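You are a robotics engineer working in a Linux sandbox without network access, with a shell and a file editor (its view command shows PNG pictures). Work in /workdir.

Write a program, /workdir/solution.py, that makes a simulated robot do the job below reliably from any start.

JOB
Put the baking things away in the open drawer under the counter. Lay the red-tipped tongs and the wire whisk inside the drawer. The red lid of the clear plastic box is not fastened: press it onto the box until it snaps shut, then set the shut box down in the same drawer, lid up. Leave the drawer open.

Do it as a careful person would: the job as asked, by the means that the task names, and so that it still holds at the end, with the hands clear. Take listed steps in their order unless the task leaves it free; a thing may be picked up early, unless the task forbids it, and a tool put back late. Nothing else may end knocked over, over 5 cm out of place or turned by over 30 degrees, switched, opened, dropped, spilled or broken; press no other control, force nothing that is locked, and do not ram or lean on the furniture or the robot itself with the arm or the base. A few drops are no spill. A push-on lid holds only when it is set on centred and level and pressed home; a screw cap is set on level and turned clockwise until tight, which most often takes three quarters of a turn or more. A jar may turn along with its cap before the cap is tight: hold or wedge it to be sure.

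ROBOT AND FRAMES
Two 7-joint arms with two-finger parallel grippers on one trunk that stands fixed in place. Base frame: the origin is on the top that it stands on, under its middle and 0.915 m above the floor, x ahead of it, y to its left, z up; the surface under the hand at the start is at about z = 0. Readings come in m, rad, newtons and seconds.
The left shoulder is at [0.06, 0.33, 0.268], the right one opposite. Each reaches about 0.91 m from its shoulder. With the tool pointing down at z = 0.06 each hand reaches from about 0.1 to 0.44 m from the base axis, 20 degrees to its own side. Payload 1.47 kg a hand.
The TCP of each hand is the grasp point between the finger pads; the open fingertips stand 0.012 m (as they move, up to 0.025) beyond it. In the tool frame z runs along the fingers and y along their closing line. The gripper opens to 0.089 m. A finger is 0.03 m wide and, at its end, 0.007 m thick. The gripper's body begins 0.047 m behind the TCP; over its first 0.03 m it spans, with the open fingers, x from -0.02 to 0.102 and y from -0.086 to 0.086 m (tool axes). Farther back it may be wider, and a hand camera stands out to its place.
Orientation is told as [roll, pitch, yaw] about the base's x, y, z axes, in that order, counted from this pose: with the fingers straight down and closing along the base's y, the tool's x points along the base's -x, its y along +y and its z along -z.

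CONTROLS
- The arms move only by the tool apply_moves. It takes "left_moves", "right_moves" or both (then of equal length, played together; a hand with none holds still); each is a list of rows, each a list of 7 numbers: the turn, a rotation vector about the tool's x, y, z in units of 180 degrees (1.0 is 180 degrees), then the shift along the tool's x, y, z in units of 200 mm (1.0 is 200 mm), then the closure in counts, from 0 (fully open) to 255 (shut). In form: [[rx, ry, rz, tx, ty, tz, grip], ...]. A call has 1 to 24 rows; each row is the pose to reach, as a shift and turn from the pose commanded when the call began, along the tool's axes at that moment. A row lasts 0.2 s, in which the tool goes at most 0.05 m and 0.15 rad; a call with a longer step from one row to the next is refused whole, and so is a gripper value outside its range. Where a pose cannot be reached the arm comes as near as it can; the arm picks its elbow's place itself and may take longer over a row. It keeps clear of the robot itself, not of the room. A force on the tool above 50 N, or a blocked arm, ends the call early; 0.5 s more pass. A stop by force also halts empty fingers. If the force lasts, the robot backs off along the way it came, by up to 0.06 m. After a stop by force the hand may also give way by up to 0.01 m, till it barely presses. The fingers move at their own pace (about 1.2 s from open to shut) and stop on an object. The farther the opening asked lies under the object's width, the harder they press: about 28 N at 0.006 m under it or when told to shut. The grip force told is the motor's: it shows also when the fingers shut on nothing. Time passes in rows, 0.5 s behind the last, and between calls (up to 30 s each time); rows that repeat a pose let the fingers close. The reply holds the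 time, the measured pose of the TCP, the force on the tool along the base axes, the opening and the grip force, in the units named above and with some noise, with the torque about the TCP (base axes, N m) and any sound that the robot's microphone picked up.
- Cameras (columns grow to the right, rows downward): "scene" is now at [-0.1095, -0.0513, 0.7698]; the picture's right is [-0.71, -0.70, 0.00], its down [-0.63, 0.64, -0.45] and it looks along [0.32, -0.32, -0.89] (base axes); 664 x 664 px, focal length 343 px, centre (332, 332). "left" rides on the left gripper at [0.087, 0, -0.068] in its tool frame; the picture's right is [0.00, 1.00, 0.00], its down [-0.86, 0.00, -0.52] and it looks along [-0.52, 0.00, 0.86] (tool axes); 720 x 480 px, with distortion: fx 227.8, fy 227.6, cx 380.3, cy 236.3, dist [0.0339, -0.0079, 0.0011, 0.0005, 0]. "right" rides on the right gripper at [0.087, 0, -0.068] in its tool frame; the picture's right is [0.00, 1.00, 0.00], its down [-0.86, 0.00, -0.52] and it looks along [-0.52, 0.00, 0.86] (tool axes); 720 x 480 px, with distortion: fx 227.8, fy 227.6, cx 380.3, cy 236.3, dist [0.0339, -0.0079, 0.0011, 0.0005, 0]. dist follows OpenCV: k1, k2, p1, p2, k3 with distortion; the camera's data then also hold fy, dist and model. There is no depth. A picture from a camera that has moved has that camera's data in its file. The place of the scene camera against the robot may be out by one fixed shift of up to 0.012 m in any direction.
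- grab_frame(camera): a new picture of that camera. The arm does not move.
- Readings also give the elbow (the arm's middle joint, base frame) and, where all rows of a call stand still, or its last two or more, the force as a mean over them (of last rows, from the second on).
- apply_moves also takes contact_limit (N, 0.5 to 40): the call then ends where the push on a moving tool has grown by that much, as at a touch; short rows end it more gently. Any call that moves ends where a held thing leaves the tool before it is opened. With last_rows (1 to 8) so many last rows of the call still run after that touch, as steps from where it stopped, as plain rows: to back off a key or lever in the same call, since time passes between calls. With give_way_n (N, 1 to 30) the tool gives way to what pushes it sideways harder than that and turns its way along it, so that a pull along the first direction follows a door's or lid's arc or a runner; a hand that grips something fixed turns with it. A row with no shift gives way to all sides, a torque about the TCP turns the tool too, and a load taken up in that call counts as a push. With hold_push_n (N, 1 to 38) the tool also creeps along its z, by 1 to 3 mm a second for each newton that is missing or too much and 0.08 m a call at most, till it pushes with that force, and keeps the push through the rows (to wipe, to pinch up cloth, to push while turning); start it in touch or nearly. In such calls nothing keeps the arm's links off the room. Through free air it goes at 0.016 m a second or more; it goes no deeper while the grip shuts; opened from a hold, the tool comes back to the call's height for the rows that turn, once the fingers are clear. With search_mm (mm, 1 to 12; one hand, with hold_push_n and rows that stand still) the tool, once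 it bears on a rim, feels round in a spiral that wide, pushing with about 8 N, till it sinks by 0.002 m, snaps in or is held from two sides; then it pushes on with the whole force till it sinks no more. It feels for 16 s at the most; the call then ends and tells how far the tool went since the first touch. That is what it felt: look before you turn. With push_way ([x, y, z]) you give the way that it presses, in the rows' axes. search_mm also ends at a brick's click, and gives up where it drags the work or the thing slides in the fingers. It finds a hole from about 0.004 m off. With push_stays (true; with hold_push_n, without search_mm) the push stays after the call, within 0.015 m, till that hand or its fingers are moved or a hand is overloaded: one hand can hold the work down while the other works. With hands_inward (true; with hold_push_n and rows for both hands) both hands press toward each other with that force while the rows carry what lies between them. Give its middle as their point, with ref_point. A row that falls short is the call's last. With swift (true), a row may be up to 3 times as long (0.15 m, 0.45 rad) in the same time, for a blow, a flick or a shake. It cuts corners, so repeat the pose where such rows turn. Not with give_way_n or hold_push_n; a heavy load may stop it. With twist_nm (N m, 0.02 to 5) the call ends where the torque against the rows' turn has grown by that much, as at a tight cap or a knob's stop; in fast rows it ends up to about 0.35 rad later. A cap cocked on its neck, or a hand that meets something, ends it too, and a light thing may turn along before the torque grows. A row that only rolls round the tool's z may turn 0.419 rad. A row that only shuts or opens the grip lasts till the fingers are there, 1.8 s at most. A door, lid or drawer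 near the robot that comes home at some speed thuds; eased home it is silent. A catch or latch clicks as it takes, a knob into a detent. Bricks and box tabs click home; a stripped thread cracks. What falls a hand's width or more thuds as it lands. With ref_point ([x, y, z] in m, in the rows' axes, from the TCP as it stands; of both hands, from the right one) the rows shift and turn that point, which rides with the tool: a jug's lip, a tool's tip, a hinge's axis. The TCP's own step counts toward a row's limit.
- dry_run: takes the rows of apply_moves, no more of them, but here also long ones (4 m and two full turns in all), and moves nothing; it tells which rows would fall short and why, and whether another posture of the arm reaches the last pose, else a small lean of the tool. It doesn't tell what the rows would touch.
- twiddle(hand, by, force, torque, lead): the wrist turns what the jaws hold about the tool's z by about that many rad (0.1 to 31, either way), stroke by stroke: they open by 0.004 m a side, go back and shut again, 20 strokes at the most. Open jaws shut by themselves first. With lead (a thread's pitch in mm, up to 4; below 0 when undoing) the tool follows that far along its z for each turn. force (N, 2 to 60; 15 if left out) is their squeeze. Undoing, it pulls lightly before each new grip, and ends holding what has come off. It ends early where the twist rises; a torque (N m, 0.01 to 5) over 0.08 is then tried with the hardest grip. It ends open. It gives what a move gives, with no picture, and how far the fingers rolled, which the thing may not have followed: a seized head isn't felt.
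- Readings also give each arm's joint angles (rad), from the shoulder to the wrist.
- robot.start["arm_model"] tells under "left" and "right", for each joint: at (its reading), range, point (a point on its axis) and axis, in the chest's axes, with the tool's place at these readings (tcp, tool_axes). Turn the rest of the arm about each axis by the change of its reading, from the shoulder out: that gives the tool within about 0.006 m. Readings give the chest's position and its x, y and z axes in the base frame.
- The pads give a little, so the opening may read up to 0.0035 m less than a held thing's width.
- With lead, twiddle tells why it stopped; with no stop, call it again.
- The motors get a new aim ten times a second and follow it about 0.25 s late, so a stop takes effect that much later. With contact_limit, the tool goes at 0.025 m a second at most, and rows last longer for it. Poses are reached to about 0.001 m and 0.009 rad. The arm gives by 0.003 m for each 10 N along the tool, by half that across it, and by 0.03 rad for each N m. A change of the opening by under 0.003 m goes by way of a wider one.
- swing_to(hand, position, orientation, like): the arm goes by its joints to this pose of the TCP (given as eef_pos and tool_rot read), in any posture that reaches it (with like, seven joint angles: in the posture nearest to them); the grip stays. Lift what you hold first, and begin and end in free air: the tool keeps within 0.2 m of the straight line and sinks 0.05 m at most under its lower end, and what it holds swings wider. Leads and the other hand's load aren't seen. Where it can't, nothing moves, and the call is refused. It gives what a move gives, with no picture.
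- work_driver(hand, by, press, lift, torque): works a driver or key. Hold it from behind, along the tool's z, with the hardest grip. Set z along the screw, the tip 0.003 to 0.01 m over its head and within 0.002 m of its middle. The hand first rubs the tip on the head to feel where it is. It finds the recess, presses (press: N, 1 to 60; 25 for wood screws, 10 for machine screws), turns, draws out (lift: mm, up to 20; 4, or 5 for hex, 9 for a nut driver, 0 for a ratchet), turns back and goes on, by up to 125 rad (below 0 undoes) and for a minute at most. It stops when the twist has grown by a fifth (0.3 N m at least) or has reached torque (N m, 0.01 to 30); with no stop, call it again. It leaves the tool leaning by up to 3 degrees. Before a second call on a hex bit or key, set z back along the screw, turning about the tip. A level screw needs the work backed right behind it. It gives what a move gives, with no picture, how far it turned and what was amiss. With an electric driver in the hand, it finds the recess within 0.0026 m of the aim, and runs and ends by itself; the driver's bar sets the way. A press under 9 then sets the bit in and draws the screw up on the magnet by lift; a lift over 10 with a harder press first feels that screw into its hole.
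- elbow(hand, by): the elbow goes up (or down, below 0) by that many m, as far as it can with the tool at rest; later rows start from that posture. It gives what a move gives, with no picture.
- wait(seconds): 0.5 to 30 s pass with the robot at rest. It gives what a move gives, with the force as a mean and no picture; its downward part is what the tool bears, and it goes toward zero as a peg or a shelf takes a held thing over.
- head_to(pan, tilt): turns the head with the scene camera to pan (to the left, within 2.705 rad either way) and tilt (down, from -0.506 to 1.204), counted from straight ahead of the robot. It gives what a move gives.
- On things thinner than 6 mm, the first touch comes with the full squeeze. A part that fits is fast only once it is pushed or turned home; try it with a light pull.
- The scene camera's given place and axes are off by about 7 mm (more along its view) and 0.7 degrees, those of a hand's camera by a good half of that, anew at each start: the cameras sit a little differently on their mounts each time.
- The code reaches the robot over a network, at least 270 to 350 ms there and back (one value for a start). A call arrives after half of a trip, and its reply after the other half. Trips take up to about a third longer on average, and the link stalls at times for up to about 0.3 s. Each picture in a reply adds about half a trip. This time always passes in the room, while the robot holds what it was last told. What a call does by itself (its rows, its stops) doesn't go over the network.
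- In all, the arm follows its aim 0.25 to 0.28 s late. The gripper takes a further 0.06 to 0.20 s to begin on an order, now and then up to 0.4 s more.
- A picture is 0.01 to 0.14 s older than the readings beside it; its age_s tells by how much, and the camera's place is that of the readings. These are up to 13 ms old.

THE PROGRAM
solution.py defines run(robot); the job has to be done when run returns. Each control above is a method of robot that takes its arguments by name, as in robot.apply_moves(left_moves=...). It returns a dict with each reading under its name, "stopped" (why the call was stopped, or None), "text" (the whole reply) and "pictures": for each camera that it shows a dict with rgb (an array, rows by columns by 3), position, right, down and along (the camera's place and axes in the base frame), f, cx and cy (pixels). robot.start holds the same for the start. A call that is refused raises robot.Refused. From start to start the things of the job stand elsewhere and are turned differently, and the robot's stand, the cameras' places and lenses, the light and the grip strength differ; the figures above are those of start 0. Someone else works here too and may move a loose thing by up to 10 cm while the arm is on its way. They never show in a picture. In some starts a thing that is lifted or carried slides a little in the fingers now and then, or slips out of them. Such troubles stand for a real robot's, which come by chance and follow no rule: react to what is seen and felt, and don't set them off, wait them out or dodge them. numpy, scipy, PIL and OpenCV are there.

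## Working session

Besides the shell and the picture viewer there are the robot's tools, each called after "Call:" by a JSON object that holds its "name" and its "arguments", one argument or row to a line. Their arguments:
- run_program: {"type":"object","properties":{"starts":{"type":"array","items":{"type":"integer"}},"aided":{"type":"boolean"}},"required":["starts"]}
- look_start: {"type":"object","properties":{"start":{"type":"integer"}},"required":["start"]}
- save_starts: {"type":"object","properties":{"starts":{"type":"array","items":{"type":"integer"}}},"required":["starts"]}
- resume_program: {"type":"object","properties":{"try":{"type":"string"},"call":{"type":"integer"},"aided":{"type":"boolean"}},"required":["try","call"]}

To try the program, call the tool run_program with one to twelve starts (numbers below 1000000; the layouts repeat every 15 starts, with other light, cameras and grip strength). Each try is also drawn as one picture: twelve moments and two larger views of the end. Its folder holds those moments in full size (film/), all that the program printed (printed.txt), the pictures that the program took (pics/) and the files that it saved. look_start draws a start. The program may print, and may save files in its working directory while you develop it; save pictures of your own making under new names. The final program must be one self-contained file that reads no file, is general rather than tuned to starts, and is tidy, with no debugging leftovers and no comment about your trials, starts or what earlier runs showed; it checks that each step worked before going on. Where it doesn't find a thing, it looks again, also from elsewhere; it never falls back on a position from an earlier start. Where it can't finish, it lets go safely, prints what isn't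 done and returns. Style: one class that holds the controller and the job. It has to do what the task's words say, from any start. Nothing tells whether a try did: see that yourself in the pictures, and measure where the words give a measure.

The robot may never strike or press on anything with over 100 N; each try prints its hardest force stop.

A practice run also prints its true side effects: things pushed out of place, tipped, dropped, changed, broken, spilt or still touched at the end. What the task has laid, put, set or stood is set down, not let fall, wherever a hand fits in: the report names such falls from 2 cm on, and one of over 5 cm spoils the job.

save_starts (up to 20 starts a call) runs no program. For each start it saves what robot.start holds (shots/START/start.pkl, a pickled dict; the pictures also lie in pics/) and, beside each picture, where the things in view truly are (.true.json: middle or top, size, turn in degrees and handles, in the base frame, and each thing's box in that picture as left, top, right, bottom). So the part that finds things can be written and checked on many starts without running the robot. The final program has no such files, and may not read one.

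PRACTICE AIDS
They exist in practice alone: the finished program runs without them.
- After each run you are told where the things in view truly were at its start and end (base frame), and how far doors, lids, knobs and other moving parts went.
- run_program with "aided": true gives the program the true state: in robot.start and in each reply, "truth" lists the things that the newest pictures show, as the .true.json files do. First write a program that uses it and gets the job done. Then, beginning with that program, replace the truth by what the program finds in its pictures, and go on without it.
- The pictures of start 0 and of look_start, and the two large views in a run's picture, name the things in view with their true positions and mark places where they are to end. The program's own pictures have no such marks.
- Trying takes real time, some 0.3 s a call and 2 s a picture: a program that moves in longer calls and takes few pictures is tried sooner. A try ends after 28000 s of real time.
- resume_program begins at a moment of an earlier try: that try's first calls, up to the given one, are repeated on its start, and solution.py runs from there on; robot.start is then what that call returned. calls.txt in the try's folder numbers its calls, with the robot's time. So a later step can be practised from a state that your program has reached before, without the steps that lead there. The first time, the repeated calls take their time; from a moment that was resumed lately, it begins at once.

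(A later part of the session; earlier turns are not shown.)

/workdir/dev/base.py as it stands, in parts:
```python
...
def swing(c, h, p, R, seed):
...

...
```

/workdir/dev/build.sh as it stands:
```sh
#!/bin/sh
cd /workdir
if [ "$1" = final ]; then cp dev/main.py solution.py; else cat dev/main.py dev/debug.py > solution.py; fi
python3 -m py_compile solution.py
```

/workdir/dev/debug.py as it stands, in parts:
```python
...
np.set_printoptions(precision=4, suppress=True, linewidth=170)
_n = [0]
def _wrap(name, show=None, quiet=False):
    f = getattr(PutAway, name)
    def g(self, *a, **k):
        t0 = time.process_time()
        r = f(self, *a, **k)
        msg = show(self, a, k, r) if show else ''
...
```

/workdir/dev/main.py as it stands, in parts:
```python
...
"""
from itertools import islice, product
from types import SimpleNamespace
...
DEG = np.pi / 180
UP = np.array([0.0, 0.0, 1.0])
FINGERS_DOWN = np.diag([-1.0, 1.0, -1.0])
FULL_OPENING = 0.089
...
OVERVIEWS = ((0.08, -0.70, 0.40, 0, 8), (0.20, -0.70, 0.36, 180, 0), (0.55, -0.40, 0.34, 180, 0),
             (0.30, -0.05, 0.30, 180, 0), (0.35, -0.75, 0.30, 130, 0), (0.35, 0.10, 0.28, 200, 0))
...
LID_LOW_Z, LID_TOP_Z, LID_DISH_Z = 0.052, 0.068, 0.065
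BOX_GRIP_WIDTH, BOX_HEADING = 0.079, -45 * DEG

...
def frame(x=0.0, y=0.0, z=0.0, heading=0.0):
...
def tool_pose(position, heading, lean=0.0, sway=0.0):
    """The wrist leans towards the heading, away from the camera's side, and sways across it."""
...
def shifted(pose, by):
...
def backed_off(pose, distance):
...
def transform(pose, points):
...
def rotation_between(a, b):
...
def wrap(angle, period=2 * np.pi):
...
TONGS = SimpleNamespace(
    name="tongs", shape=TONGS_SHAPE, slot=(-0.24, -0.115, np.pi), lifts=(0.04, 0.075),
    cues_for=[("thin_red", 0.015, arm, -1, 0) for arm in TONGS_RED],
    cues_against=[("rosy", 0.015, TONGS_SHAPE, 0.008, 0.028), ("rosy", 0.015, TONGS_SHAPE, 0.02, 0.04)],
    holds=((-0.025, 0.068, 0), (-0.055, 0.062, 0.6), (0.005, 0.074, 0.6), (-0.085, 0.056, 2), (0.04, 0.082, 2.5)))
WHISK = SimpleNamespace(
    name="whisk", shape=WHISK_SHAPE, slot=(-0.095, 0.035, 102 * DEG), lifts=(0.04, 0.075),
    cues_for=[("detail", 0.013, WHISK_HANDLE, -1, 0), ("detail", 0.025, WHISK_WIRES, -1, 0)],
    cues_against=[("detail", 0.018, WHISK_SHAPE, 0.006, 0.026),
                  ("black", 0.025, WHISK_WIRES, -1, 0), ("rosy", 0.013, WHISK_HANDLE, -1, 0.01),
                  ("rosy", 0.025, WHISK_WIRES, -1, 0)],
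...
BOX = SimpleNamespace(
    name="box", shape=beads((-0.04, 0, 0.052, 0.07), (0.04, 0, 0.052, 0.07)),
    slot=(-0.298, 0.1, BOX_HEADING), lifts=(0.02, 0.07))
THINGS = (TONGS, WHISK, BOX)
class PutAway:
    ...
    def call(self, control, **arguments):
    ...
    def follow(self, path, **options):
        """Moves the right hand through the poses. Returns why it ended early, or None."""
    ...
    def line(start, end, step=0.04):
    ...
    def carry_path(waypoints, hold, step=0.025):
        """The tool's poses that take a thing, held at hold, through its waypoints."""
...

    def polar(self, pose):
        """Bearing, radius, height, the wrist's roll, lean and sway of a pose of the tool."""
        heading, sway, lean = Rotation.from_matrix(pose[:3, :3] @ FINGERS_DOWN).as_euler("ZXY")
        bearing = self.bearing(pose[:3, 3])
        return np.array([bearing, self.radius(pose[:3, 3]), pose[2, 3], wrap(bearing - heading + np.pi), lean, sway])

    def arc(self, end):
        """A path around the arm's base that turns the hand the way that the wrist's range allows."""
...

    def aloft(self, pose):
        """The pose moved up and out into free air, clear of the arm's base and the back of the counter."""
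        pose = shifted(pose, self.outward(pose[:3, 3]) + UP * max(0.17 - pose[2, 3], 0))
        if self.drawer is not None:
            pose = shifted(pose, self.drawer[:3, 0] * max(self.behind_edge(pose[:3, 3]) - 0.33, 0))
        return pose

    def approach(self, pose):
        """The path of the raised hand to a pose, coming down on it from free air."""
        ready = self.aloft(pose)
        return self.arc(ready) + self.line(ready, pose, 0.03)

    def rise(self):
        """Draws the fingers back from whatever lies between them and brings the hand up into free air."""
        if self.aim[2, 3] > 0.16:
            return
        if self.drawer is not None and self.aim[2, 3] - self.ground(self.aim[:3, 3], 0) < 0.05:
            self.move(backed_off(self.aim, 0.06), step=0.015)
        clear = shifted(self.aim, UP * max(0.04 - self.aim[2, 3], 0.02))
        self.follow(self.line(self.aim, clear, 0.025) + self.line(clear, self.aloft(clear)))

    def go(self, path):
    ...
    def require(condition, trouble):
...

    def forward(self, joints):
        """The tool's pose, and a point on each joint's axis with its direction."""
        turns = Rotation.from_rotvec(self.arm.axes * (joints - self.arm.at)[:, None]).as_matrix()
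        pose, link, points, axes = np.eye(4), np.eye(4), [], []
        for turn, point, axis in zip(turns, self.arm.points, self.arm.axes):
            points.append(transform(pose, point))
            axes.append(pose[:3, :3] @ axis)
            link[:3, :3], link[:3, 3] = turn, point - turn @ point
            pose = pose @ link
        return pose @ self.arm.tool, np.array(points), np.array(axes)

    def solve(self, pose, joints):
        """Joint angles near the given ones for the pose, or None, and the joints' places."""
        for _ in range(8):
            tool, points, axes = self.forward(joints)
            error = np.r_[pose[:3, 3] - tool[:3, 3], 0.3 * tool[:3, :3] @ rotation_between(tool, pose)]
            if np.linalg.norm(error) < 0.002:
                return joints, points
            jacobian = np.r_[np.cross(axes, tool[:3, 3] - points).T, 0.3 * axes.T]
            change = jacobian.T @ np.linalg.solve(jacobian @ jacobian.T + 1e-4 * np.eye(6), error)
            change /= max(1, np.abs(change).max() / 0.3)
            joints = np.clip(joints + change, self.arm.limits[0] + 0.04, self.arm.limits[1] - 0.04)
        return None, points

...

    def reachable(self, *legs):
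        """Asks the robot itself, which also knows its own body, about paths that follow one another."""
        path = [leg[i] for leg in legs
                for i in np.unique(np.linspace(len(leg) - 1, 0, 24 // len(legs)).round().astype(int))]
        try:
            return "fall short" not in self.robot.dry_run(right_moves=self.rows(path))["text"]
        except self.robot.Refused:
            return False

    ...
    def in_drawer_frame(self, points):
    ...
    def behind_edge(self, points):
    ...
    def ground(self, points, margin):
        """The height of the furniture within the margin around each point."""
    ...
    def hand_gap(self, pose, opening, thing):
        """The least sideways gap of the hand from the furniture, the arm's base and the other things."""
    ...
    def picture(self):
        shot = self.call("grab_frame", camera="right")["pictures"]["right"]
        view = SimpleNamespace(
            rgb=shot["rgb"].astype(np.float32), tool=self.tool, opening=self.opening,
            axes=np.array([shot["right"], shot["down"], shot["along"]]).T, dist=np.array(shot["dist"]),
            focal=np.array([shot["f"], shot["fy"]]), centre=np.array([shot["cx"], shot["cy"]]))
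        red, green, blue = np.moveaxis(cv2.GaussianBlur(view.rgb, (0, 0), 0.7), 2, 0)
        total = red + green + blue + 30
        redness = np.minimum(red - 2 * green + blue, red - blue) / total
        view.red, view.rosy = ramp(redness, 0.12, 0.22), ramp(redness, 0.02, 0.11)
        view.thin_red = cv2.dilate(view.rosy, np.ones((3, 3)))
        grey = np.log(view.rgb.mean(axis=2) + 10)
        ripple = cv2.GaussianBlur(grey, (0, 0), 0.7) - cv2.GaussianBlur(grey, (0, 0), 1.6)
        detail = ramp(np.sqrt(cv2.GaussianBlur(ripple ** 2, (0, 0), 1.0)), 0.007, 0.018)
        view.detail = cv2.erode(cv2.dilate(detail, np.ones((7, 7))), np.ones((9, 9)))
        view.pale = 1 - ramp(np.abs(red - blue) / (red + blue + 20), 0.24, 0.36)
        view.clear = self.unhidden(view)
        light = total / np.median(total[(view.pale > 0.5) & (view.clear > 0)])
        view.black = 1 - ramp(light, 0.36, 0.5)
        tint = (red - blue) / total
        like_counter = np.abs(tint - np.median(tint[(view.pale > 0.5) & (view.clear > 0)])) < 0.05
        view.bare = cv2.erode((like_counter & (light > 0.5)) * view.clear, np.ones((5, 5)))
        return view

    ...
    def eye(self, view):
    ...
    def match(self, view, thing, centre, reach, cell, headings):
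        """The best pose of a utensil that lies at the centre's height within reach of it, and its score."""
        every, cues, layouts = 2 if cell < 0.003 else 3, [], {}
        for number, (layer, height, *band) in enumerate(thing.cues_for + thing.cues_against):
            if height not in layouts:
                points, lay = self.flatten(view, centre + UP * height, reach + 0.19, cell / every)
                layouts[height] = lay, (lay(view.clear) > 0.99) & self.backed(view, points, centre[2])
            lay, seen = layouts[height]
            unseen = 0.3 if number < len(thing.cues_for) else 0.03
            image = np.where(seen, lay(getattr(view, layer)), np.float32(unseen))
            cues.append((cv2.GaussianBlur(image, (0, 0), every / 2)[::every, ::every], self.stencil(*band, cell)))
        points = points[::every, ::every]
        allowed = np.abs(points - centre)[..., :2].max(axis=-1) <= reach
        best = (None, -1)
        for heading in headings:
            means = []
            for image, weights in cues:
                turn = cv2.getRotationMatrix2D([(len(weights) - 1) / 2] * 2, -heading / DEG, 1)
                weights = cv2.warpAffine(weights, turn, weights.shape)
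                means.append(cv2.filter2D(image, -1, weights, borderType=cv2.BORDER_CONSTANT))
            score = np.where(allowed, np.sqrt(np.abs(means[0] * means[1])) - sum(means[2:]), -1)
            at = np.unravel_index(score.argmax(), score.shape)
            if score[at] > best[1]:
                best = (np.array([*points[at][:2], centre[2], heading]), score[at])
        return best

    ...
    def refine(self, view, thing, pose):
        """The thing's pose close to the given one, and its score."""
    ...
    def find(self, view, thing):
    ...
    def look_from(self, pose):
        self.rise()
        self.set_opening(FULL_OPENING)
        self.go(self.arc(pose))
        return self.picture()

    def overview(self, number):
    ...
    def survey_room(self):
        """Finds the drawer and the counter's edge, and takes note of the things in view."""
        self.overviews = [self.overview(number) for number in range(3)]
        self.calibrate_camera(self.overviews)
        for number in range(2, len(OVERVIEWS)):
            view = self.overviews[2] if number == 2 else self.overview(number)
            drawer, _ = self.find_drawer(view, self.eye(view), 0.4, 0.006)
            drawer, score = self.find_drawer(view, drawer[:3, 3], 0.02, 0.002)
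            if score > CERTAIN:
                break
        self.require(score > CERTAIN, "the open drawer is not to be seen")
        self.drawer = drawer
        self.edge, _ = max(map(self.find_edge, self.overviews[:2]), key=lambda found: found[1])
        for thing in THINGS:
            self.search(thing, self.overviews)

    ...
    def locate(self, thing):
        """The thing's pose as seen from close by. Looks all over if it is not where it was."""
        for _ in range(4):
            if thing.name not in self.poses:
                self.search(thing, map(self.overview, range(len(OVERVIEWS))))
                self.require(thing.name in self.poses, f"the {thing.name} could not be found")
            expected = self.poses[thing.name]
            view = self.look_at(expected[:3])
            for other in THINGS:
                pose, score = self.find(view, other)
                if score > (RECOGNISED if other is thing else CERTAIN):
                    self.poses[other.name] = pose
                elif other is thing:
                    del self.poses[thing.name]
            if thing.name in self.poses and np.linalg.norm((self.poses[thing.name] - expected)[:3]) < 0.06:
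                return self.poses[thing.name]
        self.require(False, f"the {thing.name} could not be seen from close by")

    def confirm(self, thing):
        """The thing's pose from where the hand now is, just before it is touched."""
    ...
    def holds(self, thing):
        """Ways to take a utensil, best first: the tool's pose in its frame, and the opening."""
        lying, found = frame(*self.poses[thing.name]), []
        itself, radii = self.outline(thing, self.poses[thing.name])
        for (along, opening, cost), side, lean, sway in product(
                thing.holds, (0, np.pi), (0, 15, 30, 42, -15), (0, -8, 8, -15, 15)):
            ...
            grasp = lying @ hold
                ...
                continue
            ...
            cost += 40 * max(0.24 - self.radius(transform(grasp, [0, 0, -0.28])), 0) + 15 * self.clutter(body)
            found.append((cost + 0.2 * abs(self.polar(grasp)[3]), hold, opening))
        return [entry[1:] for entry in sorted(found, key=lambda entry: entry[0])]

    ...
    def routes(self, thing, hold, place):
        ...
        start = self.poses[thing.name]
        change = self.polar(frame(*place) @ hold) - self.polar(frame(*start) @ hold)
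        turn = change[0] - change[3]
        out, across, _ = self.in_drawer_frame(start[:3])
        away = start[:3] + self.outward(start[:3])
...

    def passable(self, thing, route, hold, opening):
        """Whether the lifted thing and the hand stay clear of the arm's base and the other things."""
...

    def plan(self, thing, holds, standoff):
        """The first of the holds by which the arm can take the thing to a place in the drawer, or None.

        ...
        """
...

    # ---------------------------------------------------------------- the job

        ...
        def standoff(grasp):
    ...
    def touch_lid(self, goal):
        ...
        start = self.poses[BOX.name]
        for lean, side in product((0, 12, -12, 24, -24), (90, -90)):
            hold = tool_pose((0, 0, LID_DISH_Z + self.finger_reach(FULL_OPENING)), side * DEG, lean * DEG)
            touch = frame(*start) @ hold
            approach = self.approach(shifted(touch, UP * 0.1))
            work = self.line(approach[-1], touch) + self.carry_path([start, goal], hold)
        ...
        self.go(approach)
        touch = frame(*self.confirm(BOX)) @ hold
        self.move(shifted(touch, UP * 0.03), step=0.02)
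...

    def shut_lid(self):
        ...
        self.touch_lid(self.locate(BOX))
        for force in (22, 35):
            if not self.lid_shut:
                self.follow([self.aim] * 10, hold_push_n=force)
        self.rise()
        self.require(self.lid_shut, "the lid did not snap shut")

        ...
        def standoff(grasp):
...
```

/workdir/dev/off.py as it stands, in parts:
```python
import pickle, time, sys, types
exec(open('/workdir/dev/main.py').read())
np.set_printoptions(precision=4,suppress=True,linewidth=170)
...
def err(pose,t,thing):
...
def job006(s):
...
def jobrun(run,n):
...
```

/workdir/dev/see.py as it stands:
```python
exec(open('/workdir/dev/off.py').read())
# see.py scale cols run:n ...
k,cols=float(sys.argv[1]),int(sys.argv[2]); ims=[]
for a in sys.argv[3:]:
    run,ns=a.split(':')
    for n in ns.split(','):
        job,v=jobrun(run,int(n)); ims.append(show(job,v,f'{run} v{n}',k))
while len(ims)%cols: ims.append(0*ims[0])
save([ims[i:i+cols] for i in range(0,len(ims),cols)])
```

View /tmp/m.png

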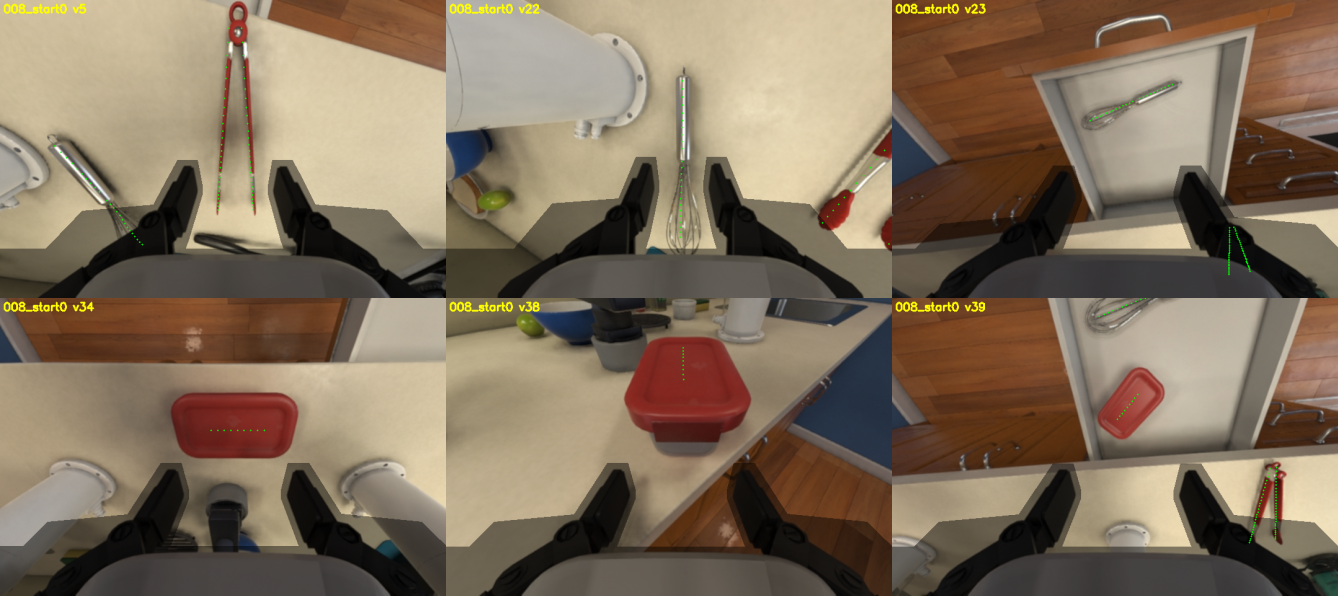

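```bash
cd /workdir; cat > dev/ed.py <<'EOF'
s=open('/workdir/dev/main.py').read()
def cut(a,b,new):
    global s
    i=s.index(a); j=s.index(b,i) if b else len(s)
    s=s[:i]+new+s[j:]
def rep(a,b):
    global s
    assert s.count(a)==1,(s.count(a),a)
    s=s.replace(a,b)
def done(): open('/workdir/dev/main.py','w').write(s)
EOF
python3 - <<'EOF'
exec(open('/workdir/dev/ed.py').read())
cut('    def polar(self','    def aloft(','''    def swing(self, pose, joints):
        """Takes the empty hand through free air to the pose, in the given posture of the arm."""
        angles = Rotation.from_matrix(pose[:3, :3] @ FINGERS_DOWN).as_euler("xyz")
        stopped = self.call("swing_to", hand="right", position=pose[:3, 3].tolist(),
                            orientation=angles.tolist(), like=joints.tolist())["stopped"]
        self.aim = self.tool if stopped else pose
        self.require(not stopped, f"the arm did not get through: {stopped}")

''')
cut('    def approach(self','    def rise(','')
rep('''    def forward(self, joints):''','''    def roll(self, pose):
        """Roughly the angle of the wrist's last joint at a pose of the tool."""
        return wrap(self.bearing(pose[:3, 3]) - np.arctan2(-pose[0, 1], pose[1, 1]) + np.pi)

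    def forward(self, joints):''')
cut('    def solve(self','    def reachable(','''    def solve(self, pose, joints, steps=8, free=1):
        """The joint angles that the arm comes to from the given ones at the pose; None if they won't do."""
        for _ in range(steps):
            tool, points, axes = self.forward(joints)
            error = np.r_[pose[:3, 3] - tool[:3, 3], 0.3 * tool[:3, :3] @ rotation_between(tool, pose)]
            if np.linalg.norm(error) < 0.002:
                return joints if self.arm_clear(points, axes) else None
            jacobian = np.r_[np.cross(axes, tool[:3, 3] - points).T, 0.3 * axes.T] * free
            change = jacobian.T @ np.linalg.solve(jacobian @ jacobian.T + 1e-4 * np.eye(6), error)
            change /= max(1, np.abs(change).max() / 0.3)
            joints = np.clip(joints + change, self.arm.limits[0] + 0.04, self.arm.limits[1] - 0.04)
        return None

    def arm_clear(self, points, axes):
        """Whether the elbow stays high and off the back of the counter, and the wrist above the furniture."""
        if self.drawer is None:
            return True
        elbow, forearm, wrist = points[3], points[3] - 0.13 * axes[3], points[5]
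        return (self.behind_edge(np.array([elbow, forearm, wrist])).max() < 0.44
                and min(elbow[2], forearm[2]) > 0.25 and wrist[2] - 0.06 > self.ground(wrist, 0.055))

    def postures(self, pose):
        """Joint angles for a pose with the elbow up: straight up first, then tipped to either side."""
        bearing = self.bearing(transform(pose, [0, 0, -0.25]))
        for swivel in (0, 0.4, -0.4):
            guess = np.array([bearing - swivel, 0, swivel, 2.0, 0, 1.2, self.roll(pose)])
            joints = self.solve(pose, guess, steps=40, free=np.arange(7) != 2)
            if joints is not None:
                yield joints

    def trace(self, path, joints):
        """The joint angles after the path; None if it is out of reach or takes the arm too near the room."""
        for pose in path[::2] + path[-1:]:
            if joints is not None:
                joints = self.solve(pose, joints)
        return joints

''')
rep('''        self.go(self.arc(pose))
        return self.picture()''','''        joints = next(self.postures(pose), None)
        self.require(joints is not None, "a viewpoint is out of reach")
        self.swing(pose, joints)
        return self.picture()''')
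rep('''self.overviews = [self.overview(number) for number in range(3)]''','''self.overviews = [self.overview(number) for number in range(4)]''')
rep('''        for number in range(2, len(OVERVIEWS)):
            view = self.overviews[2] if number == 2 else self.overview(number)
''','''        for view in chain(self.overviews[2:], map(self.overview, range(4, len(OVERVIEWS)))):
''')
rep('import islice, product','import chain, islice, product')
rep('0.2 * abs(self.polar(grasp)[3])','0.2 * abs(self.roll(grasp))')
rep('''        change = self.polar(frame(*place) @ hold) - self.polar(frame(*start) @ hold)
        turn = change[0] - change[3]
''','''        first, last = frame(*start) @ hold, frame(*place) @ hold
        turn = self.bearing(last[:3, 3]) - self.bearing(first[:3, 3]) - self.roll(last) + self.roll(first)
''')
cut('    def plan(self','    # ---------------------------------------------------------------- the job','''    def ways_in(self, standoff, target):
        """Ways from free air over the standoff to the target that the arm's model allows."""
        ready = self.aloft(standoff)
        approach = self.line(ready, standoff, 0.03)
        path = approach + self.line(standoff, target, 0.03)
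        for posture in self.postures(ready):
            joints = self.trace(path, posture)
            if joints is not None:
                yield SimpleNamespace(ready=ready, posture=posture, approach=approach, path=path, joints=joints)

    def plan(self, thing, holds, standoff):
        """Finds a hold by which the thing can be taken to a place in the drawer, and gets ready above it.

        standoff turns the tool's pose at the thing into the one from which it closes in.
        """
        places = self.places(thing)
        for hold, opening in holds[:30]:
            grasp = frame(*self.poses[thing.name]) @ hold
            roomy = (place for place in places if all(
                self.hand_gap(backed_off(frame(*place) @ hold, back), opening, thing) > 0.007 for back in (0, 0.06)))
            routes = [route for place in islice(roomy, 0, 12, 4) for route in self.routes(thing, hold, place)]
            for way, route in product(islice(self.ways_in(standoff(grasp), grasp), 1), routes):
                carry = self.carry_path(route, hold)
                carry.append(backed_off(shifted(carry[-1], -0.025 * UP), 0.06))
                if not self.passable(thing, route, hold, opening) or self.trace(carry, way.joints) is None:
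                    continue
                if self.aim is not way.ready:
                    self.swing(way.ready, way.posture)
                    if not self.reachable(way.path):
                        break
                if self.reachable(way.path, carry[:len(carry) // 3], carry[len(carry) // 3:]):
                    return SimpleNamespace(hold=hold, opening=opening, approach=way.approach, route=route)
        return None

''')
cut('''            approach = self.approach(shifted(touch''','''        touch = frame(*self.confirm(BOX))''','''            way, drag = next(self.ways_in(shifted(touch, UP * 0.1), touch), None), self.carry_path([start, goal], hold)
            if (way and abs(self.roll(touch)) < 2.4 and self.hand_gap(touch, FULL_OPENING, BOX) > 0
                    and self.trace(drag, way.joints) is not None):
                self.swing(way.ready, way.posture)
                if self.reachable(way.path, drag):
                    break
        else:
            self.require(False, "the lid is out of reach")
        self.go(way.approach)
''')
rep('''        for lean, side in product((0, 12, -12, 24, -24), (90, -90)):
''','''        sides = sorted((90, -90), key=lambda side: abs(self.roll(tool_pose(start[:3], goal[3] + side * DEG))))
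        for lean, side in product((0, 12, -12, 24, -24), sides):
''')
rep('''        for force in (22, 35):
            if not self.lid_shut:
                self.follow([self.aim] * 10, hold_push_n=force)
''','''        for force in (22, 35):
            self.follow([self.aim] * 10, hold_push_n=force)
            if self.lid_shut:
                break
''')
rep('''        view.thin_red = cv2.dilate(view.rosy, np.ones((3, 3)))
''','')
rep('cues_for=[("thin_red", 0.015','thicken=0.007, cues_for=[("rosy", 0.015')
rep('cues_for=[("detail", 0.013','thicken=0.001, cues_for=[("detail", 0.013')
rep('''            unseen = 0.3 if number < len(thing.cues_for) else 0.03
            image = np.where(seen, lay(getattr(view, layer)), np.float32(unseen))
''','''            image, unseen = lay(getattr(view, layer)), 0.03
            if number < len(thing.cues_for):
                image, unseen = cv2.dilate(image, np.ones([int(thing.thicken * every / cell) | 1] * 2)), 0.3
            image = np.where(seen, image, np.float32(unseen))
''')
done()
EOF
sed -i 's/^Fake.dry_run=.*/&\nFake.swing_to=lambda s,**k:{"text":"","stopped":None}/' /tmp/p.py; python3 /tmp/p.py | cut -c1-150
cat > /tmp/h.py <<'EOF'
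exec(open('/workdir/dev/off.py').read())
for n,th in ((4,TONGS),(5,TONGS),(13,TONGS),(22,WHISK),(23,WHISK)):
    job,v=jobrun('008_start0',n); p,sc=job.refine(v,th,job.poses[th.name]); print(n,err(p,v.truth[th.name],th),sc)
EOF
python3 /tmp/h.py
```

```text
0 tongs #0/250 hold [-0.025  0.     0.027] side -0 lean 0 sway 0 lift 0.04 n6 turn -13 [-0.24  -0.115] -180 1.2s
0 whisk #0/144 hold [-0.045  0.     0.032] side -0 lean 30 sway 0 lift 0.04 n6 turn -103 [-0.095  0.035] 102 0.9s
0 box NONE 1 0.8510127067565918
1 tongs #0/250 hold [-0.025  0.     0.027] side 180 lean 0 sway 0 lift 0.04 n6 turn -174 [-0.24  -0.115] 180 1.3s
1 whisk #0/233 hold [-0.055  0.     0.027] side 180 lean 0 sway 0 lift 0.04 n6 turn 152 [-0.095  0.035] 102 1.1s
1 box NONE 1 0.8704640865325928
4 tongs #0/250 hold [-0.035  0.     0.032] side 180 lean 30 sway 0 lift 0.075 n6 turn 203 [-0.24  -0.115] 0 1.6s
4 whisk #0/233 hold [-0.055  0.     0.027] side 180 lean 0 sway 0 lift 0.04 n6 turn 111 [-0.095  0.035] 102 1.1s
4 box NONE 1 0.9569261074066162
5 tongs #0/183 hold [-0.035  0.     0.032] side 180 lean 30 sway 0 lift 0.04 n6 turn -14 [-0.24  -0.115] 180 1.1s
5 whisk #0/233 hold [-0.055  0.     0.027] side 180 lean 0 sway 0 lift 0.04 n6 turn 157 [-0.095  0.035] 102 1.1s
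5 box NONE 1 0.8575360774993896
6 tongs #0/245 hold [-0.025  0.     0.027] side -0 lean 0 sway 0 lift 0.04 n6 turn 143 [-0.24  -0.115] -180 1.2s
6 whisk #0/233 hold [-0.055  0.     0.027] side -0 lean 0 sway 0 lift 0.04 n6 turn -60 [-0.095  0.035] 102 1.1s
6 box NONE 1 0.8655948638916016
8 tongs #0/250 hold [-0.025  0.     0.027] side 180 lean 0 sway 0 lift 0.075 n6 turn -21 [-0.24  -0.115] -180 1.2s
8 whisk #0/144 hold [-0.045  0.     0.032] side -0 lean 30 sway 0 lift 0.04 n6 turn 143 [-0.095  0.035] 102 1.1s
8 box NONE 1 0.8683881759643555
10 tongs #0/250 hold [-0.029  0.     0.031] side 180 lean 15 sway 0 lift 0.04 n6 turn 14 [-0.24  -0.115] -180 1.2s
10 whisk #0/233 hold [-0.055  0.     0.027] side -0 lean 0 sway 0 lift 0.04 n6 turn -14 [-0.095  0.035] 102 1.1s
10 box NONE 1 0.8444433212280273
14 tongs #0/236 hold [-0.025 -0.002  0.03 ] side -0 lean 0 sway 8 lift 0.075 n6 turn 181 [-0.24  -0.115] -180 1.2s
14 whisk #0/127 hold [-0.045  0.     0.032] side -0 lean 30 sway 0 lift 0.04 n6 turn -172 [-0.095  0.035] 102 1.1s
14 box #0/1 hold [0.053 0.    0.024] side -0 lean 70 sway 0 lift 0.07 n6 turn -15 [-0.31   0.088] -60 0.8s
4 (4.8,-0.6,0.0,z0.00) 0.90247184
5 (5.2,1.3,0.0,z0.00) 0.83456594
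13 (2.8,-0.2,0.0,z0.00) 0.8340646
22 (2.9,-3.1,0.0,z0.00) 0.87727946
23 (0.4,-0.9,1.0,z-0.16) 0.9073594
```

```bash
cd /workdir; cat > /tmp/k.py <<'EOF'
exec(open('/workdir/dev/off.py').read())
np.set_printoptions(precision=3)
job,T,ld=job006(0)
job.poses={'box':np.array([job.drawer[0,3]+job.edge-0.08,-0.02,0,BOX_HEADING])}
hold=tool_pose((0.053, 0, 0.0245), 0, 70 * DEG); g=frame(*job.poses['box'])@hold
so=shifted(g, -0.07 * g[:3, 2] * [1, 1, 0])
job.arm_clear=lambda p,a: True
for way in job.ways_in(so,g):
    print('posture',way.posture,way.joints)
    route=next(job.routes(BOX,hold,job.places(BOX)[0])); carry=job.carry_path(route,hold); carry.append(backed_off(shifted(carry[-1], -0.025 * UP), 0.06))
    q=way.joints
    for i,p in enumerate(carry):
        q=job.solve(p,q)
        if q is None: print('fail',i,len(carry)); break
        _,pts,ax=job.forward(q)
        if i%6==0 or i>=len(carry)-2: print(i,p[:3,3],q.round(2),'el',pts[3],'wr',pts[5],job.in_drawer_frame(pts[5])[:2],job.ground(pts[5],0.055))
EOF
python3 /tmp/k.py; grep -E "^go" runs/005_start0/printed.txt | tail -7 | cut -c1-200
```

```text
posture [ 0.141  0.191  0.     2.311  0.852  1.633 -2.644] [ 0.232  0.542  0.094  2.361  1.016  1.298 -2.896]
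0 [ 0.261 -0.057  0.044] [ 0.23  0.48  0.09  2.38  1.01  1.32 -2.86] el [ 0.235 -0.284  0.504] wr [ 0.393 -0.219  0.197] [-0.315  0.243] -0.078
6 [ 0.29  -0.176  0.044] [ 0.07  0.5  -0.08  2.33  0.75  1.47 -2.94] el [ 0.246 -0.322  0.501] wr [ 0.425 -0.333  0.199] [-0.283  0.129] -0.156
fail 11 29
posture [-0.247  0.205  0.4    2.319  0.81   1.58  -2.603] [-0.128  0.591  0.445  2.38   0.877  1.147 -2.8  ]
0 [ 0.261 -0.057  0.044] [-0.14  0.52  0.46  2.4   0.89  1.18 -2.78] el [ 0.249 -0.333  0.498] wr [ 0.388 -0.224  0.195] [-0.32   0.238] -0.078
6 [ 0.29  -0.176  0.044] [-0.3   0.51  0.28  2.35  0.63  1.37 -2.84] el [ 0.243 -0.372  0.499] wr [ 0.42  -0.339  0.197] [-0.288  0.123] -0.156
12 [ 0.324 -0.318  0.044] [-0.46  0.61  0.11  2.1   0.37  1.59 -2.91] el [ 0.252 -0.418  0.478] wr [ 0.458 -0.477  0.199] [-0.25  -0.015] -0.156
18 [ 0.405 -0.395  0.044] [-0.5   0.86  0.08  1.62  0.3   1.83 -2.88] el [ 0.286 -0.449  0.42 ] wr [ 0.537 -0.555  0.198] [-0.171 -0.093] -0.156
24 [ 0.447 -0.399 -0.042] [-0.47  1.19  0.09  1.27  0.3   1.84 -2.86] el [ 0.322 -0.459  0.328] wr [ 0.578 -0.561  0.111] [-0.13  -0.099] -0.156
27 [ 0.447 -0.399 -0.107] [-0.47  1.38  0.09  1.11  0.29  1.82 -2.87] el [ 0.328 -0.46   0.271] wr [ 0.579 -0.56   0.047] [-0.129 -0.098] -0.156
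fail 28 29
posture [ 0.527  0.209 -0.4    2.304  0.892  1.689 -2.683] [ 0.594  0.563 -0.266  2.345  1.13   1.453 -2.967]
0 [ 0.261 -0.057  0.044] [ 0.6   0.5  -0.28  2.37  1.11  1.47 -2.93] el [ 0.22  -0.238  0.502] wr [ 0.396 -0.215  0.198] [-0.312  0.247] -0.078
fail 6 29
go right [ 0.33 -0.2   0.06] -> [0.3307, -0.2007, 0.061] [-0.007, 1.225, -0.794] F [0.1, 0.1, -2.4] w 0.079 ff 26.5 stop None q [-0.035, 0.531, -0.045, 2.189, 0.674, 1.567, -2.883] t 76.6
go right [ 0.435 -0.388  0.06 ] -> [0.435, -0.387, 0.0574] [-0.007, 1.224, -0.794] F [-1.5, -0.5, -1.4] w 0.079 ff 27.2 stop None q [-0.297, 0.909, -0.147, 1.485, 0.45, 1.957, -2.934] t 79.7
go right [ 0.435 -0.388 -0.11 ] -> [0.4362, -0.3897, -0.1081] [0.015, 1.218, -0.773] F [0.0, -0.2, -1.3] w 0.079 ff 27.3 stop None q [-0.358, 1.333, -0.066, 1.208, 0.422, 1.792, -2.962] t 83.0
go right [ 0.435 -0.388 -0.15 ] -> [0.4359, -0.3879, -0.1319] [0.014, 1.22, -0.773] F [0.2, -0.2, 1.3] w 0.079 ff 27.6 stop stopped in row 10 (right hand): the force on the tool changed by as much as 
go right [ 0.436 -0.388 -0.132] -> [0.4359, -0.3879, -0.132] [-0.012, 1.22, -0.798] F [-0.2, 0.8, 0.0] w 0.0888 ff 0.0 stop None q [-0.363, 1.412, -0.056, 1.133, 0.417, 1.789, -2.946] t 88.5
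go right [ 0.476 -0.428 -0.111] -> [0.4741, -0.4282, -0.1099] [-0.012, 1.22, -0.799] F [-0.2, 0.3, 0.7] w 0.0888 ff 0.1 stop None q [-0.433, 1.616, -0.031, 0.646, 0.389, 2.054, -2.854] t 91.8
go right [ 0.474 -0.428  0.04 ] -> [0.4753, -0.4309, 0.0347] [0.009, 1.225, -0.772] F [-0.7, -0.6, -0.4] w 0.0888 ff 0.1 stop None q [-0.415, 1.162, -0.059, 1.072, 0.396, 2.096, -2.871] t 93.4
```

```bash
cd /workdir; python3 - <<'EOF'
exec(open('/workdir/dev/ed.py').read())
cut('    def plan(self','    # ---------------------------------------------------------------- the job','''    def transfers(self, thing, hold, opening, ways, places):
        """The ways in and routes to the drawer that suit a hold, with the tool's path along the route."""
        roomy = (place for place in places if all(
            self.hand_gap(backed_off(frame(*place) @ hold, back), opening, thing) > 0.007 for back in (0, 0.06)))
        for place in islice(roomy, 0, 12 if ways else 0, 4):
            for route in self.routes(thing, hold, place):
                if self.passable(thing, route, hold, opening):
                    carry = self.carry_path(route, hold) + [backed_off(frame(*place) @ hold, 0.06)]
                    yield from ((way, route, carry) for way in ways if self.trace(carry, way.joints) is not None)

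    def plan(self, thing, holds, standoff):
        """Finds a hold by which the thing can be taken to a place in the drawer, and gets ready above it.

        standoff turns the tool's pose at the thing into the one from which it closes in.
        """
        places = self.places(thing)
        for hold, opening in holds[:30]:
            grasp = frame(*self.poses[thing.name]) @ hold
            ways = list(self.ways_in(standoff(grasp), grasp))
            for way, route, carry in islice(self.transfers(thing, hold, opening, ways, places), 3):
                self.swing(way.ready, way.posture)
                if not self.reachable(way.path):
                    break
                if self.reachable(way.path, carry[:len(carry) // 3], carry[len(carry) // 3:]):
                    return SimpleNamespace(hold=hold, opening=opening, approach=way.approach, route=route)
        return None

''')
rep('min(elbow[2], forearm[2]) > 0.25','min(elbow[2], forearm[2]) > 0.16')
rep('0.079, -45 * DEG','0.079, -50 * DEG')
done()
EOF
python3 /tmp/p.py | cut -c1-150 | grep -E "box|4 tongs"; dev/build.sh
```

```text
0 box #0/1 hold [0.053 0.    0.024] side -0 lean 70 sway 0 lift 0.02 n6 turn 0 [-0.298  0.1  ] -50 0.3s
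1 box NONE 1 1.2112998962402344
4 tongs #0/250 hold [-0.035  0.     0.032] side 180 lean 30 sway 0 lift 0.04 n6 turn 23 [-0.24  -0.115] -180 1.1s
4 box #0/1 hold [0.053 0.    0.024] side -0 lean 70 sway 0 lift 0.02 n6 turn -0 [-0.298  0.1  ] -50 0.3s
5 box #0/1 hold [0.053 0.    0.024] side -0 lean 70 sway 0 lift 0.02 n6 turn 0 [-0.298  0.1  ] -50 0.4s
6 box #0/1 hold [0.053 0.    0.024] side -0 lean 70 sway 0 lift 0.02 n6 turn -0 [-0.298  0.1  ] -50 0.3s
8 box #0/1 hold [0.053 0.    0.024] side -0 lean 70 sway 0 lift 0.02 n6 turn 0 [-0.298  0.1  ] -50 0.3s
10 box #0/1 hold [0.053 0.    0.024] side -0 lean 70 sway 0 lift 0.07 n6 turn 0 [-0.298  0.1  ] -50 0.4s
14 tongs #0/236 hold [-0.025 -0.002  0.03 ] side -0 lean 0 sway 8 lift 0.075 n6 turn 181 [-0.24  -0.115] -180 1.1s
14 box #0/1 hold [0.053 0.    0.024] side -0 lean 70 sway 0 lift 0.02 n6 turn -0 [-0.298  0.1  ] -50 0.3s
```

Call:
{"name": "run_program", "arguments": {
  "starts": [0,14],
  "aided": true
}}

```text
start 0: the program ran to its end; ended at 219 s after 90 calls; force stops 0; side effects: none; picture: runs/009_start0/film.png
truly, at the start (base frame, m): tongs middle [0.16, -0.687, 0.015], turned -167.0 degrees; narrow cupboard drawer inside top [0.462, -0.46, -0.156], turned 90.0 degrees; whisk middle [-0.007, -0.492, 0.027], turned -155.0 degrees; food box middle [0.22, -0.02, 0.03], turned 90.0 degrees; lid middle [0.22, -0.02, 0.061], turned 90.0 degrees; black slotted spoon middle [-0.1, -0.805, 0.015], turned -90.0 degrees; blender power key middle [-0.231, -0.7, 0.096], slid to -0.0 (shut 0.0, open 0.002); blender pulse key middle [-0.231, -0.64, 0.096], slid to -0.0 (shut 0.0, open 0.002); blender jar middle [-0.331, -0.645, 0.257], turned 90.0 degrees; browning dial middle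 [-0.228, -0.862, 0.049], turned to 100.0 degrees (shut 0.0, open 240.0); open bag of shredded cheese middle [-0.185, -0.988, 0.095], turned 88.0 degrees
truly, at the end (base frame, m): tongs middle [0.47, -0.592, -0.141], turned -180.0 degrees; narrow cupboard drawer inside top [0.462, -0.46, -0.156], turned 90.0 degrees; whisk middle [0.612, -0.424, -0.13], turned 101.0 degrees; lid middle [0.411, -0.364, -0.097], turned 130.0 degrees; narrow cupboard drawer middle [0.528, -0.46, -0.137], slid to 0.475 (shut 0.0, open 0.475)
truly, parts that move: blender power key slides from 0 (shut) to 2 (open) mm: -0 at the start, -0 to -0 on the way, -0 at the end; blender pulse key slides from 0 (shut) to 2 (open) mm: -0 at the start, -0 to -0 on the way, -0 at the end; browning dial turns from 0 (shut) to 240 (open) degrees: 100 at the start, 100 to 100 on the way, 100 at the end; narrow cupboard drawer slides from 0 (shut) to 475 (open) mm: 475 at the start, 475 to 475 on the way, 475 at the end; narrow cupboard door turns from 0 (shut) to 108 (open) degrees: 0 at the start, 0 to 0 on the way, 0 at the end; left wide cupboard door turns from 0 (shut) to 108 (open) degrees: 0 at the start, 0 to 0 on the way, 0 at the end
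[15s] survey_room drawer [ 0.7074 -0.4622] edge -0.405 tongs(0.155,-0.674,0.00,193)0.75 whisk(-0.007,-0.487,0.00,205)0.93 box(0.216,-0.019,0.00,90)0.80 cpu 8
[26s] locate v5 tongs (0.153,-0.672,0.00,193) 0.91 err(3,-1,0)
[35s] plan tongs #0 hold [-0.025  0.     0.027] side -0 lean 0 sway 0 lift 0.04 n6 turn -13 to (0.467,-0.577,-0.13,180)
   confirm v6 tongs 0.84 shift [ 0. -2.  0.] err(4,1,0)
[45s] feel free z 0.0260 short 1.6 w 0.0681
[48s] take width 0.0131 q [-1.2  0.1 -0.1  2.7  0.   0.4 -1.5]
[58s] feel touch z -0.1305 short 1.2 w 0.0131
[69s] locate v7 tongs (0.467,-0.579,-0.16,180) 0.84 err(3,2,0)
[76s] locate v8 whisk (-0.009,-0.487,0.00,204) 0.93 err(-0,-5,-1)
[85s] plan whisk #0 hold [-0.045  0.     0.032] side -0 lean 30 sway 0 lift 0.04 n6 turn -102 to (0.612,-0.427,-0.13,102)
   confirm v9 whisk 0.76 shift [ 4. -2.  2.] err(-3,-2,1)
[95s] feel free z 0.0327 short 1.4 w 0.0500
[97s] take width 0.0207 q [-2.  -0.3 -0.1  3.   0.3  0.9 -2.8]
[112s] feel touch z -0.1237 short 4.0 w 0.0207
[125s] locate v10 whisk (0.612,-0.419,-0.16,103) 0.89 err(5,-1,2)
[130s] locate v11 box (0.219,-0.022,0.00,89) 0.82 err(-2,1,-1) cpu 6
   confirm v12 box 0.91 shift [-1.  2.  0.] err(-0,2,-0)
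[145s] feel touch z 0.0774 short 10.5 w 0.0888
   ! apply_moves None ['heard: snap'] [ 0.2178 -0.0172  0.0755]
[150s] follow fell short [ 0.2155 -0.0194  0.1599] q [ 1.02 -0.32  0.09  2.58  0.04  0.89  1.08]
[153s] locate v13 box (0.221,-0.023,0.00,90) 0.82 err(-4,0,-0) cpu 6
   confirm v14 box 0.86 shift [-2.  3.  0.] err(-1,2,-0)
[168s] feel touch z 0.0762 short 9.2 w 0.0886
[176s] locate v15 box (0.217,-0.025,0.00,127) 0.89 err(-3,1,0) cpu 6
[187s] plan box #0 hold [0.053 0.    0.024] side -0 lean 70 sway 0 lift 0.02 n6 turn 3 to (0.409,-0.362,-0.13,-50)
   confirm v16 box 0.87 shift [-1.  5. -0.] err(2,-1,0)
[195s] feel free z 0.0254 short 1.4 w 0.0887
[197s] take width 0.0785 q [-0.2  0.5  0.5  2.5  1.   1.1 -2.9]
[207s] feel touch z -0.1312 short 3.3 w 0.0785
[218s] locate v17 box (0.407,-0.364,-0.16,130) 0.76 err(3,2,0)

start 14: the program ran to its end; ended at 235 s after 91 calls; force stops 0; side effects: none; picture: runs/009_start14/film.png
truly, at the start (base frame, m): tongs middle [-0.031, -0.468, 0.015], turned -1.0 degrees; narrow cupboard drawer inside top [0.462, -0.46, -0.156], turned 90.0 degrees; whisk middle [0.184, -0.449, 0.027], turned -86.0 degrees; food box middle [0.22, -0.02, 0.03], turned 90.0 degrees; lid middle [0.22, -0.02, 0.061], turned 90.0 degrees; narrow cupboard drawer middle [0.527, -0.46, -0.137], slid to 0.475 (shut 0.0, open 0.475)
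truly, at the end (base frame, m): tongs middle [0.459, -0.584, -0.141], turned 179.0 degrees; narrow cupboard drawer inside top [0.462, -0.46, -0.156], turned 90.0 degrees; whisk middle [0.611, -0.418, -0.13], turned 101.0 degrees; lid middle [0.411, -0.354, -0.096], turned 129.0 degrees; narrow cupboard drawer middle [0.527, -0.46, -0.137], slid to 0.475 (shut 0.0, open 0.475)
truly, parts that move: narrow cupboard drawer slides from 0 (shut) to 475 (open) mm: 475 at the start, 475 to 475 on the way, 475 at the end; blender power key slides from 0 (shut) to 2 (open) mm: -0 at the start, -0 to -0 on the way, -0 at the end; blender pulse key slides from 0 (shut) to 2 (open) mm: -0 at the start, -0 to -0 on the way, -0 at the end; browning dial turns from 0 (shut) to 240 (open) degrees: 100 at the start, 100 to 100 on the way, 100 at the end; narrow cupboard door turns from 0 (shut) to 108 (open) degrees: 0 at the start, 0 to 0 on the way, 0 at the end; left wide cupboard door turns from 0 (shut) to 108 (open) degrees: 0 at the start, 0 to 0 on the way, 0 at the end
[16s] survey_room drawer [ 0.707  -0.4538] edge -0.407 tongs(-0.031,-0.487,0.00,-1)0.96 whisk(0.183,-0.450,0.00,276)0.86 box(0.216,-0.015,0.00,90)0.86 cpu 7
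[27s] locate v5 tongs (-0.027,-0.483,0.00,-1) 0.98 err(4,1,0)
[38s] plan tongs #0 hold [-0.029  0.     0.031] side 180 lean 15 sway 0 lift 0.075 n6 turn -179 to (0.467,-0.569,-0.13,-180)
   confirm v6 tongs 0.84 shift [-10.   0.   0.] err(-6,0,0)
[48s] feel free z 0.0308 short 1.1 w 0.0679
[51s] take width 0.0132 q [-2.5 -0.3  0.1  3.   0.4  0.7 -2.7]
[72s] feel touch z -0.1261 short 2.5 w 0.0134
[85s] locate v7 tongs (0.459,-0.565,-0.16,-181) 0.87 err(0,-4,0)
[92s] locate v8 whisk (0.181,-0.444,0.00,273) 0.91 err(-6,-2,-1)
[101s] plan whisk #0 hold [-0.045  0.     0.032] side -0 lean 30 sway 0 lift 0.04 n6 turn -171 to (0.612,-0.419,-0.13,102)
   confirm v9 whisk 0.80 shift [ 0. -4.  2.] err(-2,-3,1)
[112s] feel free z 0.0320 short 0.8 w 0.0495
[114s] take width 0.0205 q [-0.8 -0.3 -0.1  3.   0.3  0.9 -2.8]
[129s] feel touch z -0.1253 short 2.1 w 0.0205
[142s] locate v10 whisk (0.610,-0.411,-0.16,103) 0.90 err(7,-0,2)
[148s] locate v11 box (0.215,-0.022,0.00,87) 0.77 err(-2,5,-3) cpu 6
   confirm v12 box 0.95 shift [2. 4. 3.] err(2,3,-0)
   ! apply_moves stopped in row 4 (right hand): the force on the tool changed by as much as was asked; the commanded pose now lies on the row's line, as far along as the tool got ['heard: snap'] [ 0.2174 -0.0173  0.0776]
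[164s] feel touch z 0.0776 short 10.6 w 0.0889
[168s] follow fell short [ 0.2164 -0.0172  0.1608] q [ 1.03 -0.32  0.08  2.57  0.03  0.89  1.08]
[170s] locate v13 box (0.217,-0.022,0.00,89) 0.81 err(-2,3,-1) cpu 6
   confirm v14 box 0.95 shift [1. 4. 1.] err(2,2,0)
[186s] feel touch z 0.0776 short 10.6 w 0.0888
[193s] locate v15 box (0.212,-0.022,0.00,127) 0.90 err(1,3,0) cpu 6
[204s] plan box #0 hold [0.053 0.    0.024] side -0 lean 70 sway 0 lift 0.02 n6 turn 3 to (0.409,-0.354,-0.13,-50)
   confirm v16 box 0.85 shift [2. 3. 1.] err(2,0,1)
[212s] feel free z 0.0239 short 1.0 w 0.0882
[214s] take width 0.0784 q [ 0.   0.5  0.3  2.5  1.1  1.2 -2.9]
[224s] feel touch z -0.1323 short 2.5 w 0.0784
[234s] locate v17 box (0.407,-0.349,-0.16,129) 0.83 err(6,0,-0)
```

```bash
cd /workdir; ls runs; python3 dev/see.py 0.62 3 009_start0:7,10,17 009_start14:6,9,17
```

```text
002_start0
003_start0
004_start0
005_start0
006_start0
006_start1
006_start10
006_start14
006_start4
006_start5
006_start6
006_start8
007_start2
008_start0
009_start0
009_start14
```

View /tmp/m.png

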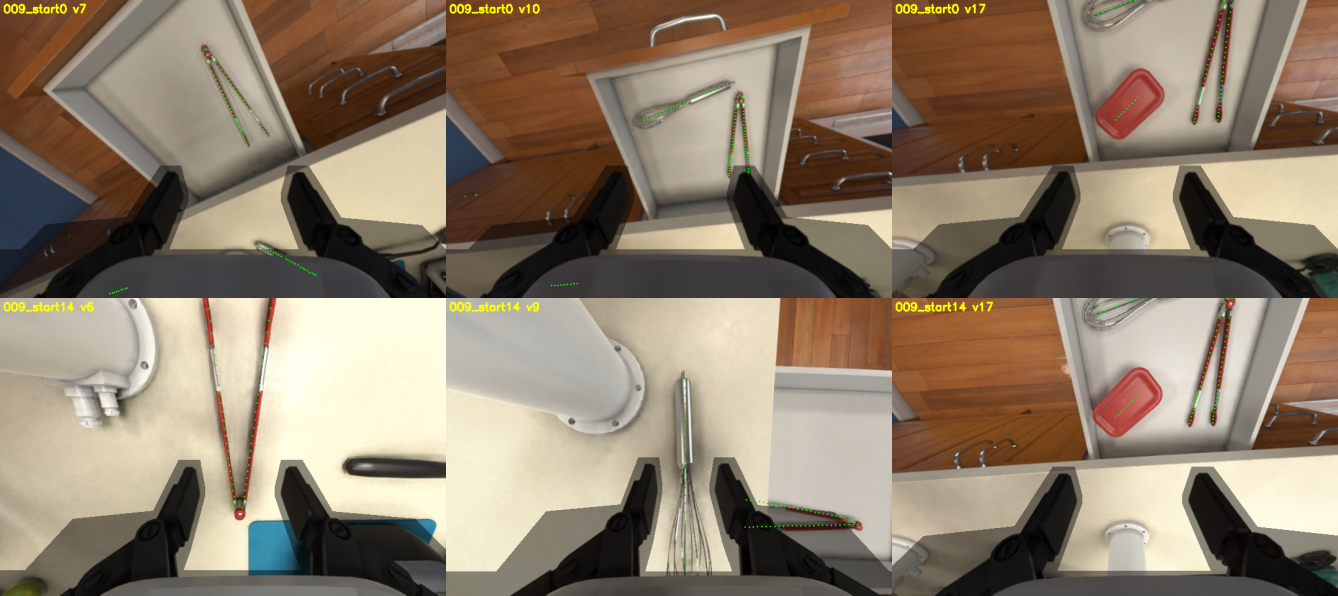

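```bash
cd /workdir; python3 - <<'EOF'
exec(open('/workdir/dev/ed.py').read())
rep('''            for other in THINGS:
                pose, score = self.find(view, other)
''','''            for other in THINGS:
                if np.linalg.norm((self.poses.get(other.name, expected) - expected)[:3]) > 0.4:
                    continue
                pose, score = self.find(view, other)
''')
done()
d=open('dev/debug.py').read()
d=d.replace("_n = [0]\n","""_n = [0]
import builtins
def print(*a):
    with open('log.txt', 'a') as f: builtins.print(*a, file=f)
    if str(a[0]).startswith(('Setback', 'Not')): builtins.print(*a)
""")
open('dev/debug.py','w').write(d)
EOF
dev/build.sh
```

```text
(no output)
```

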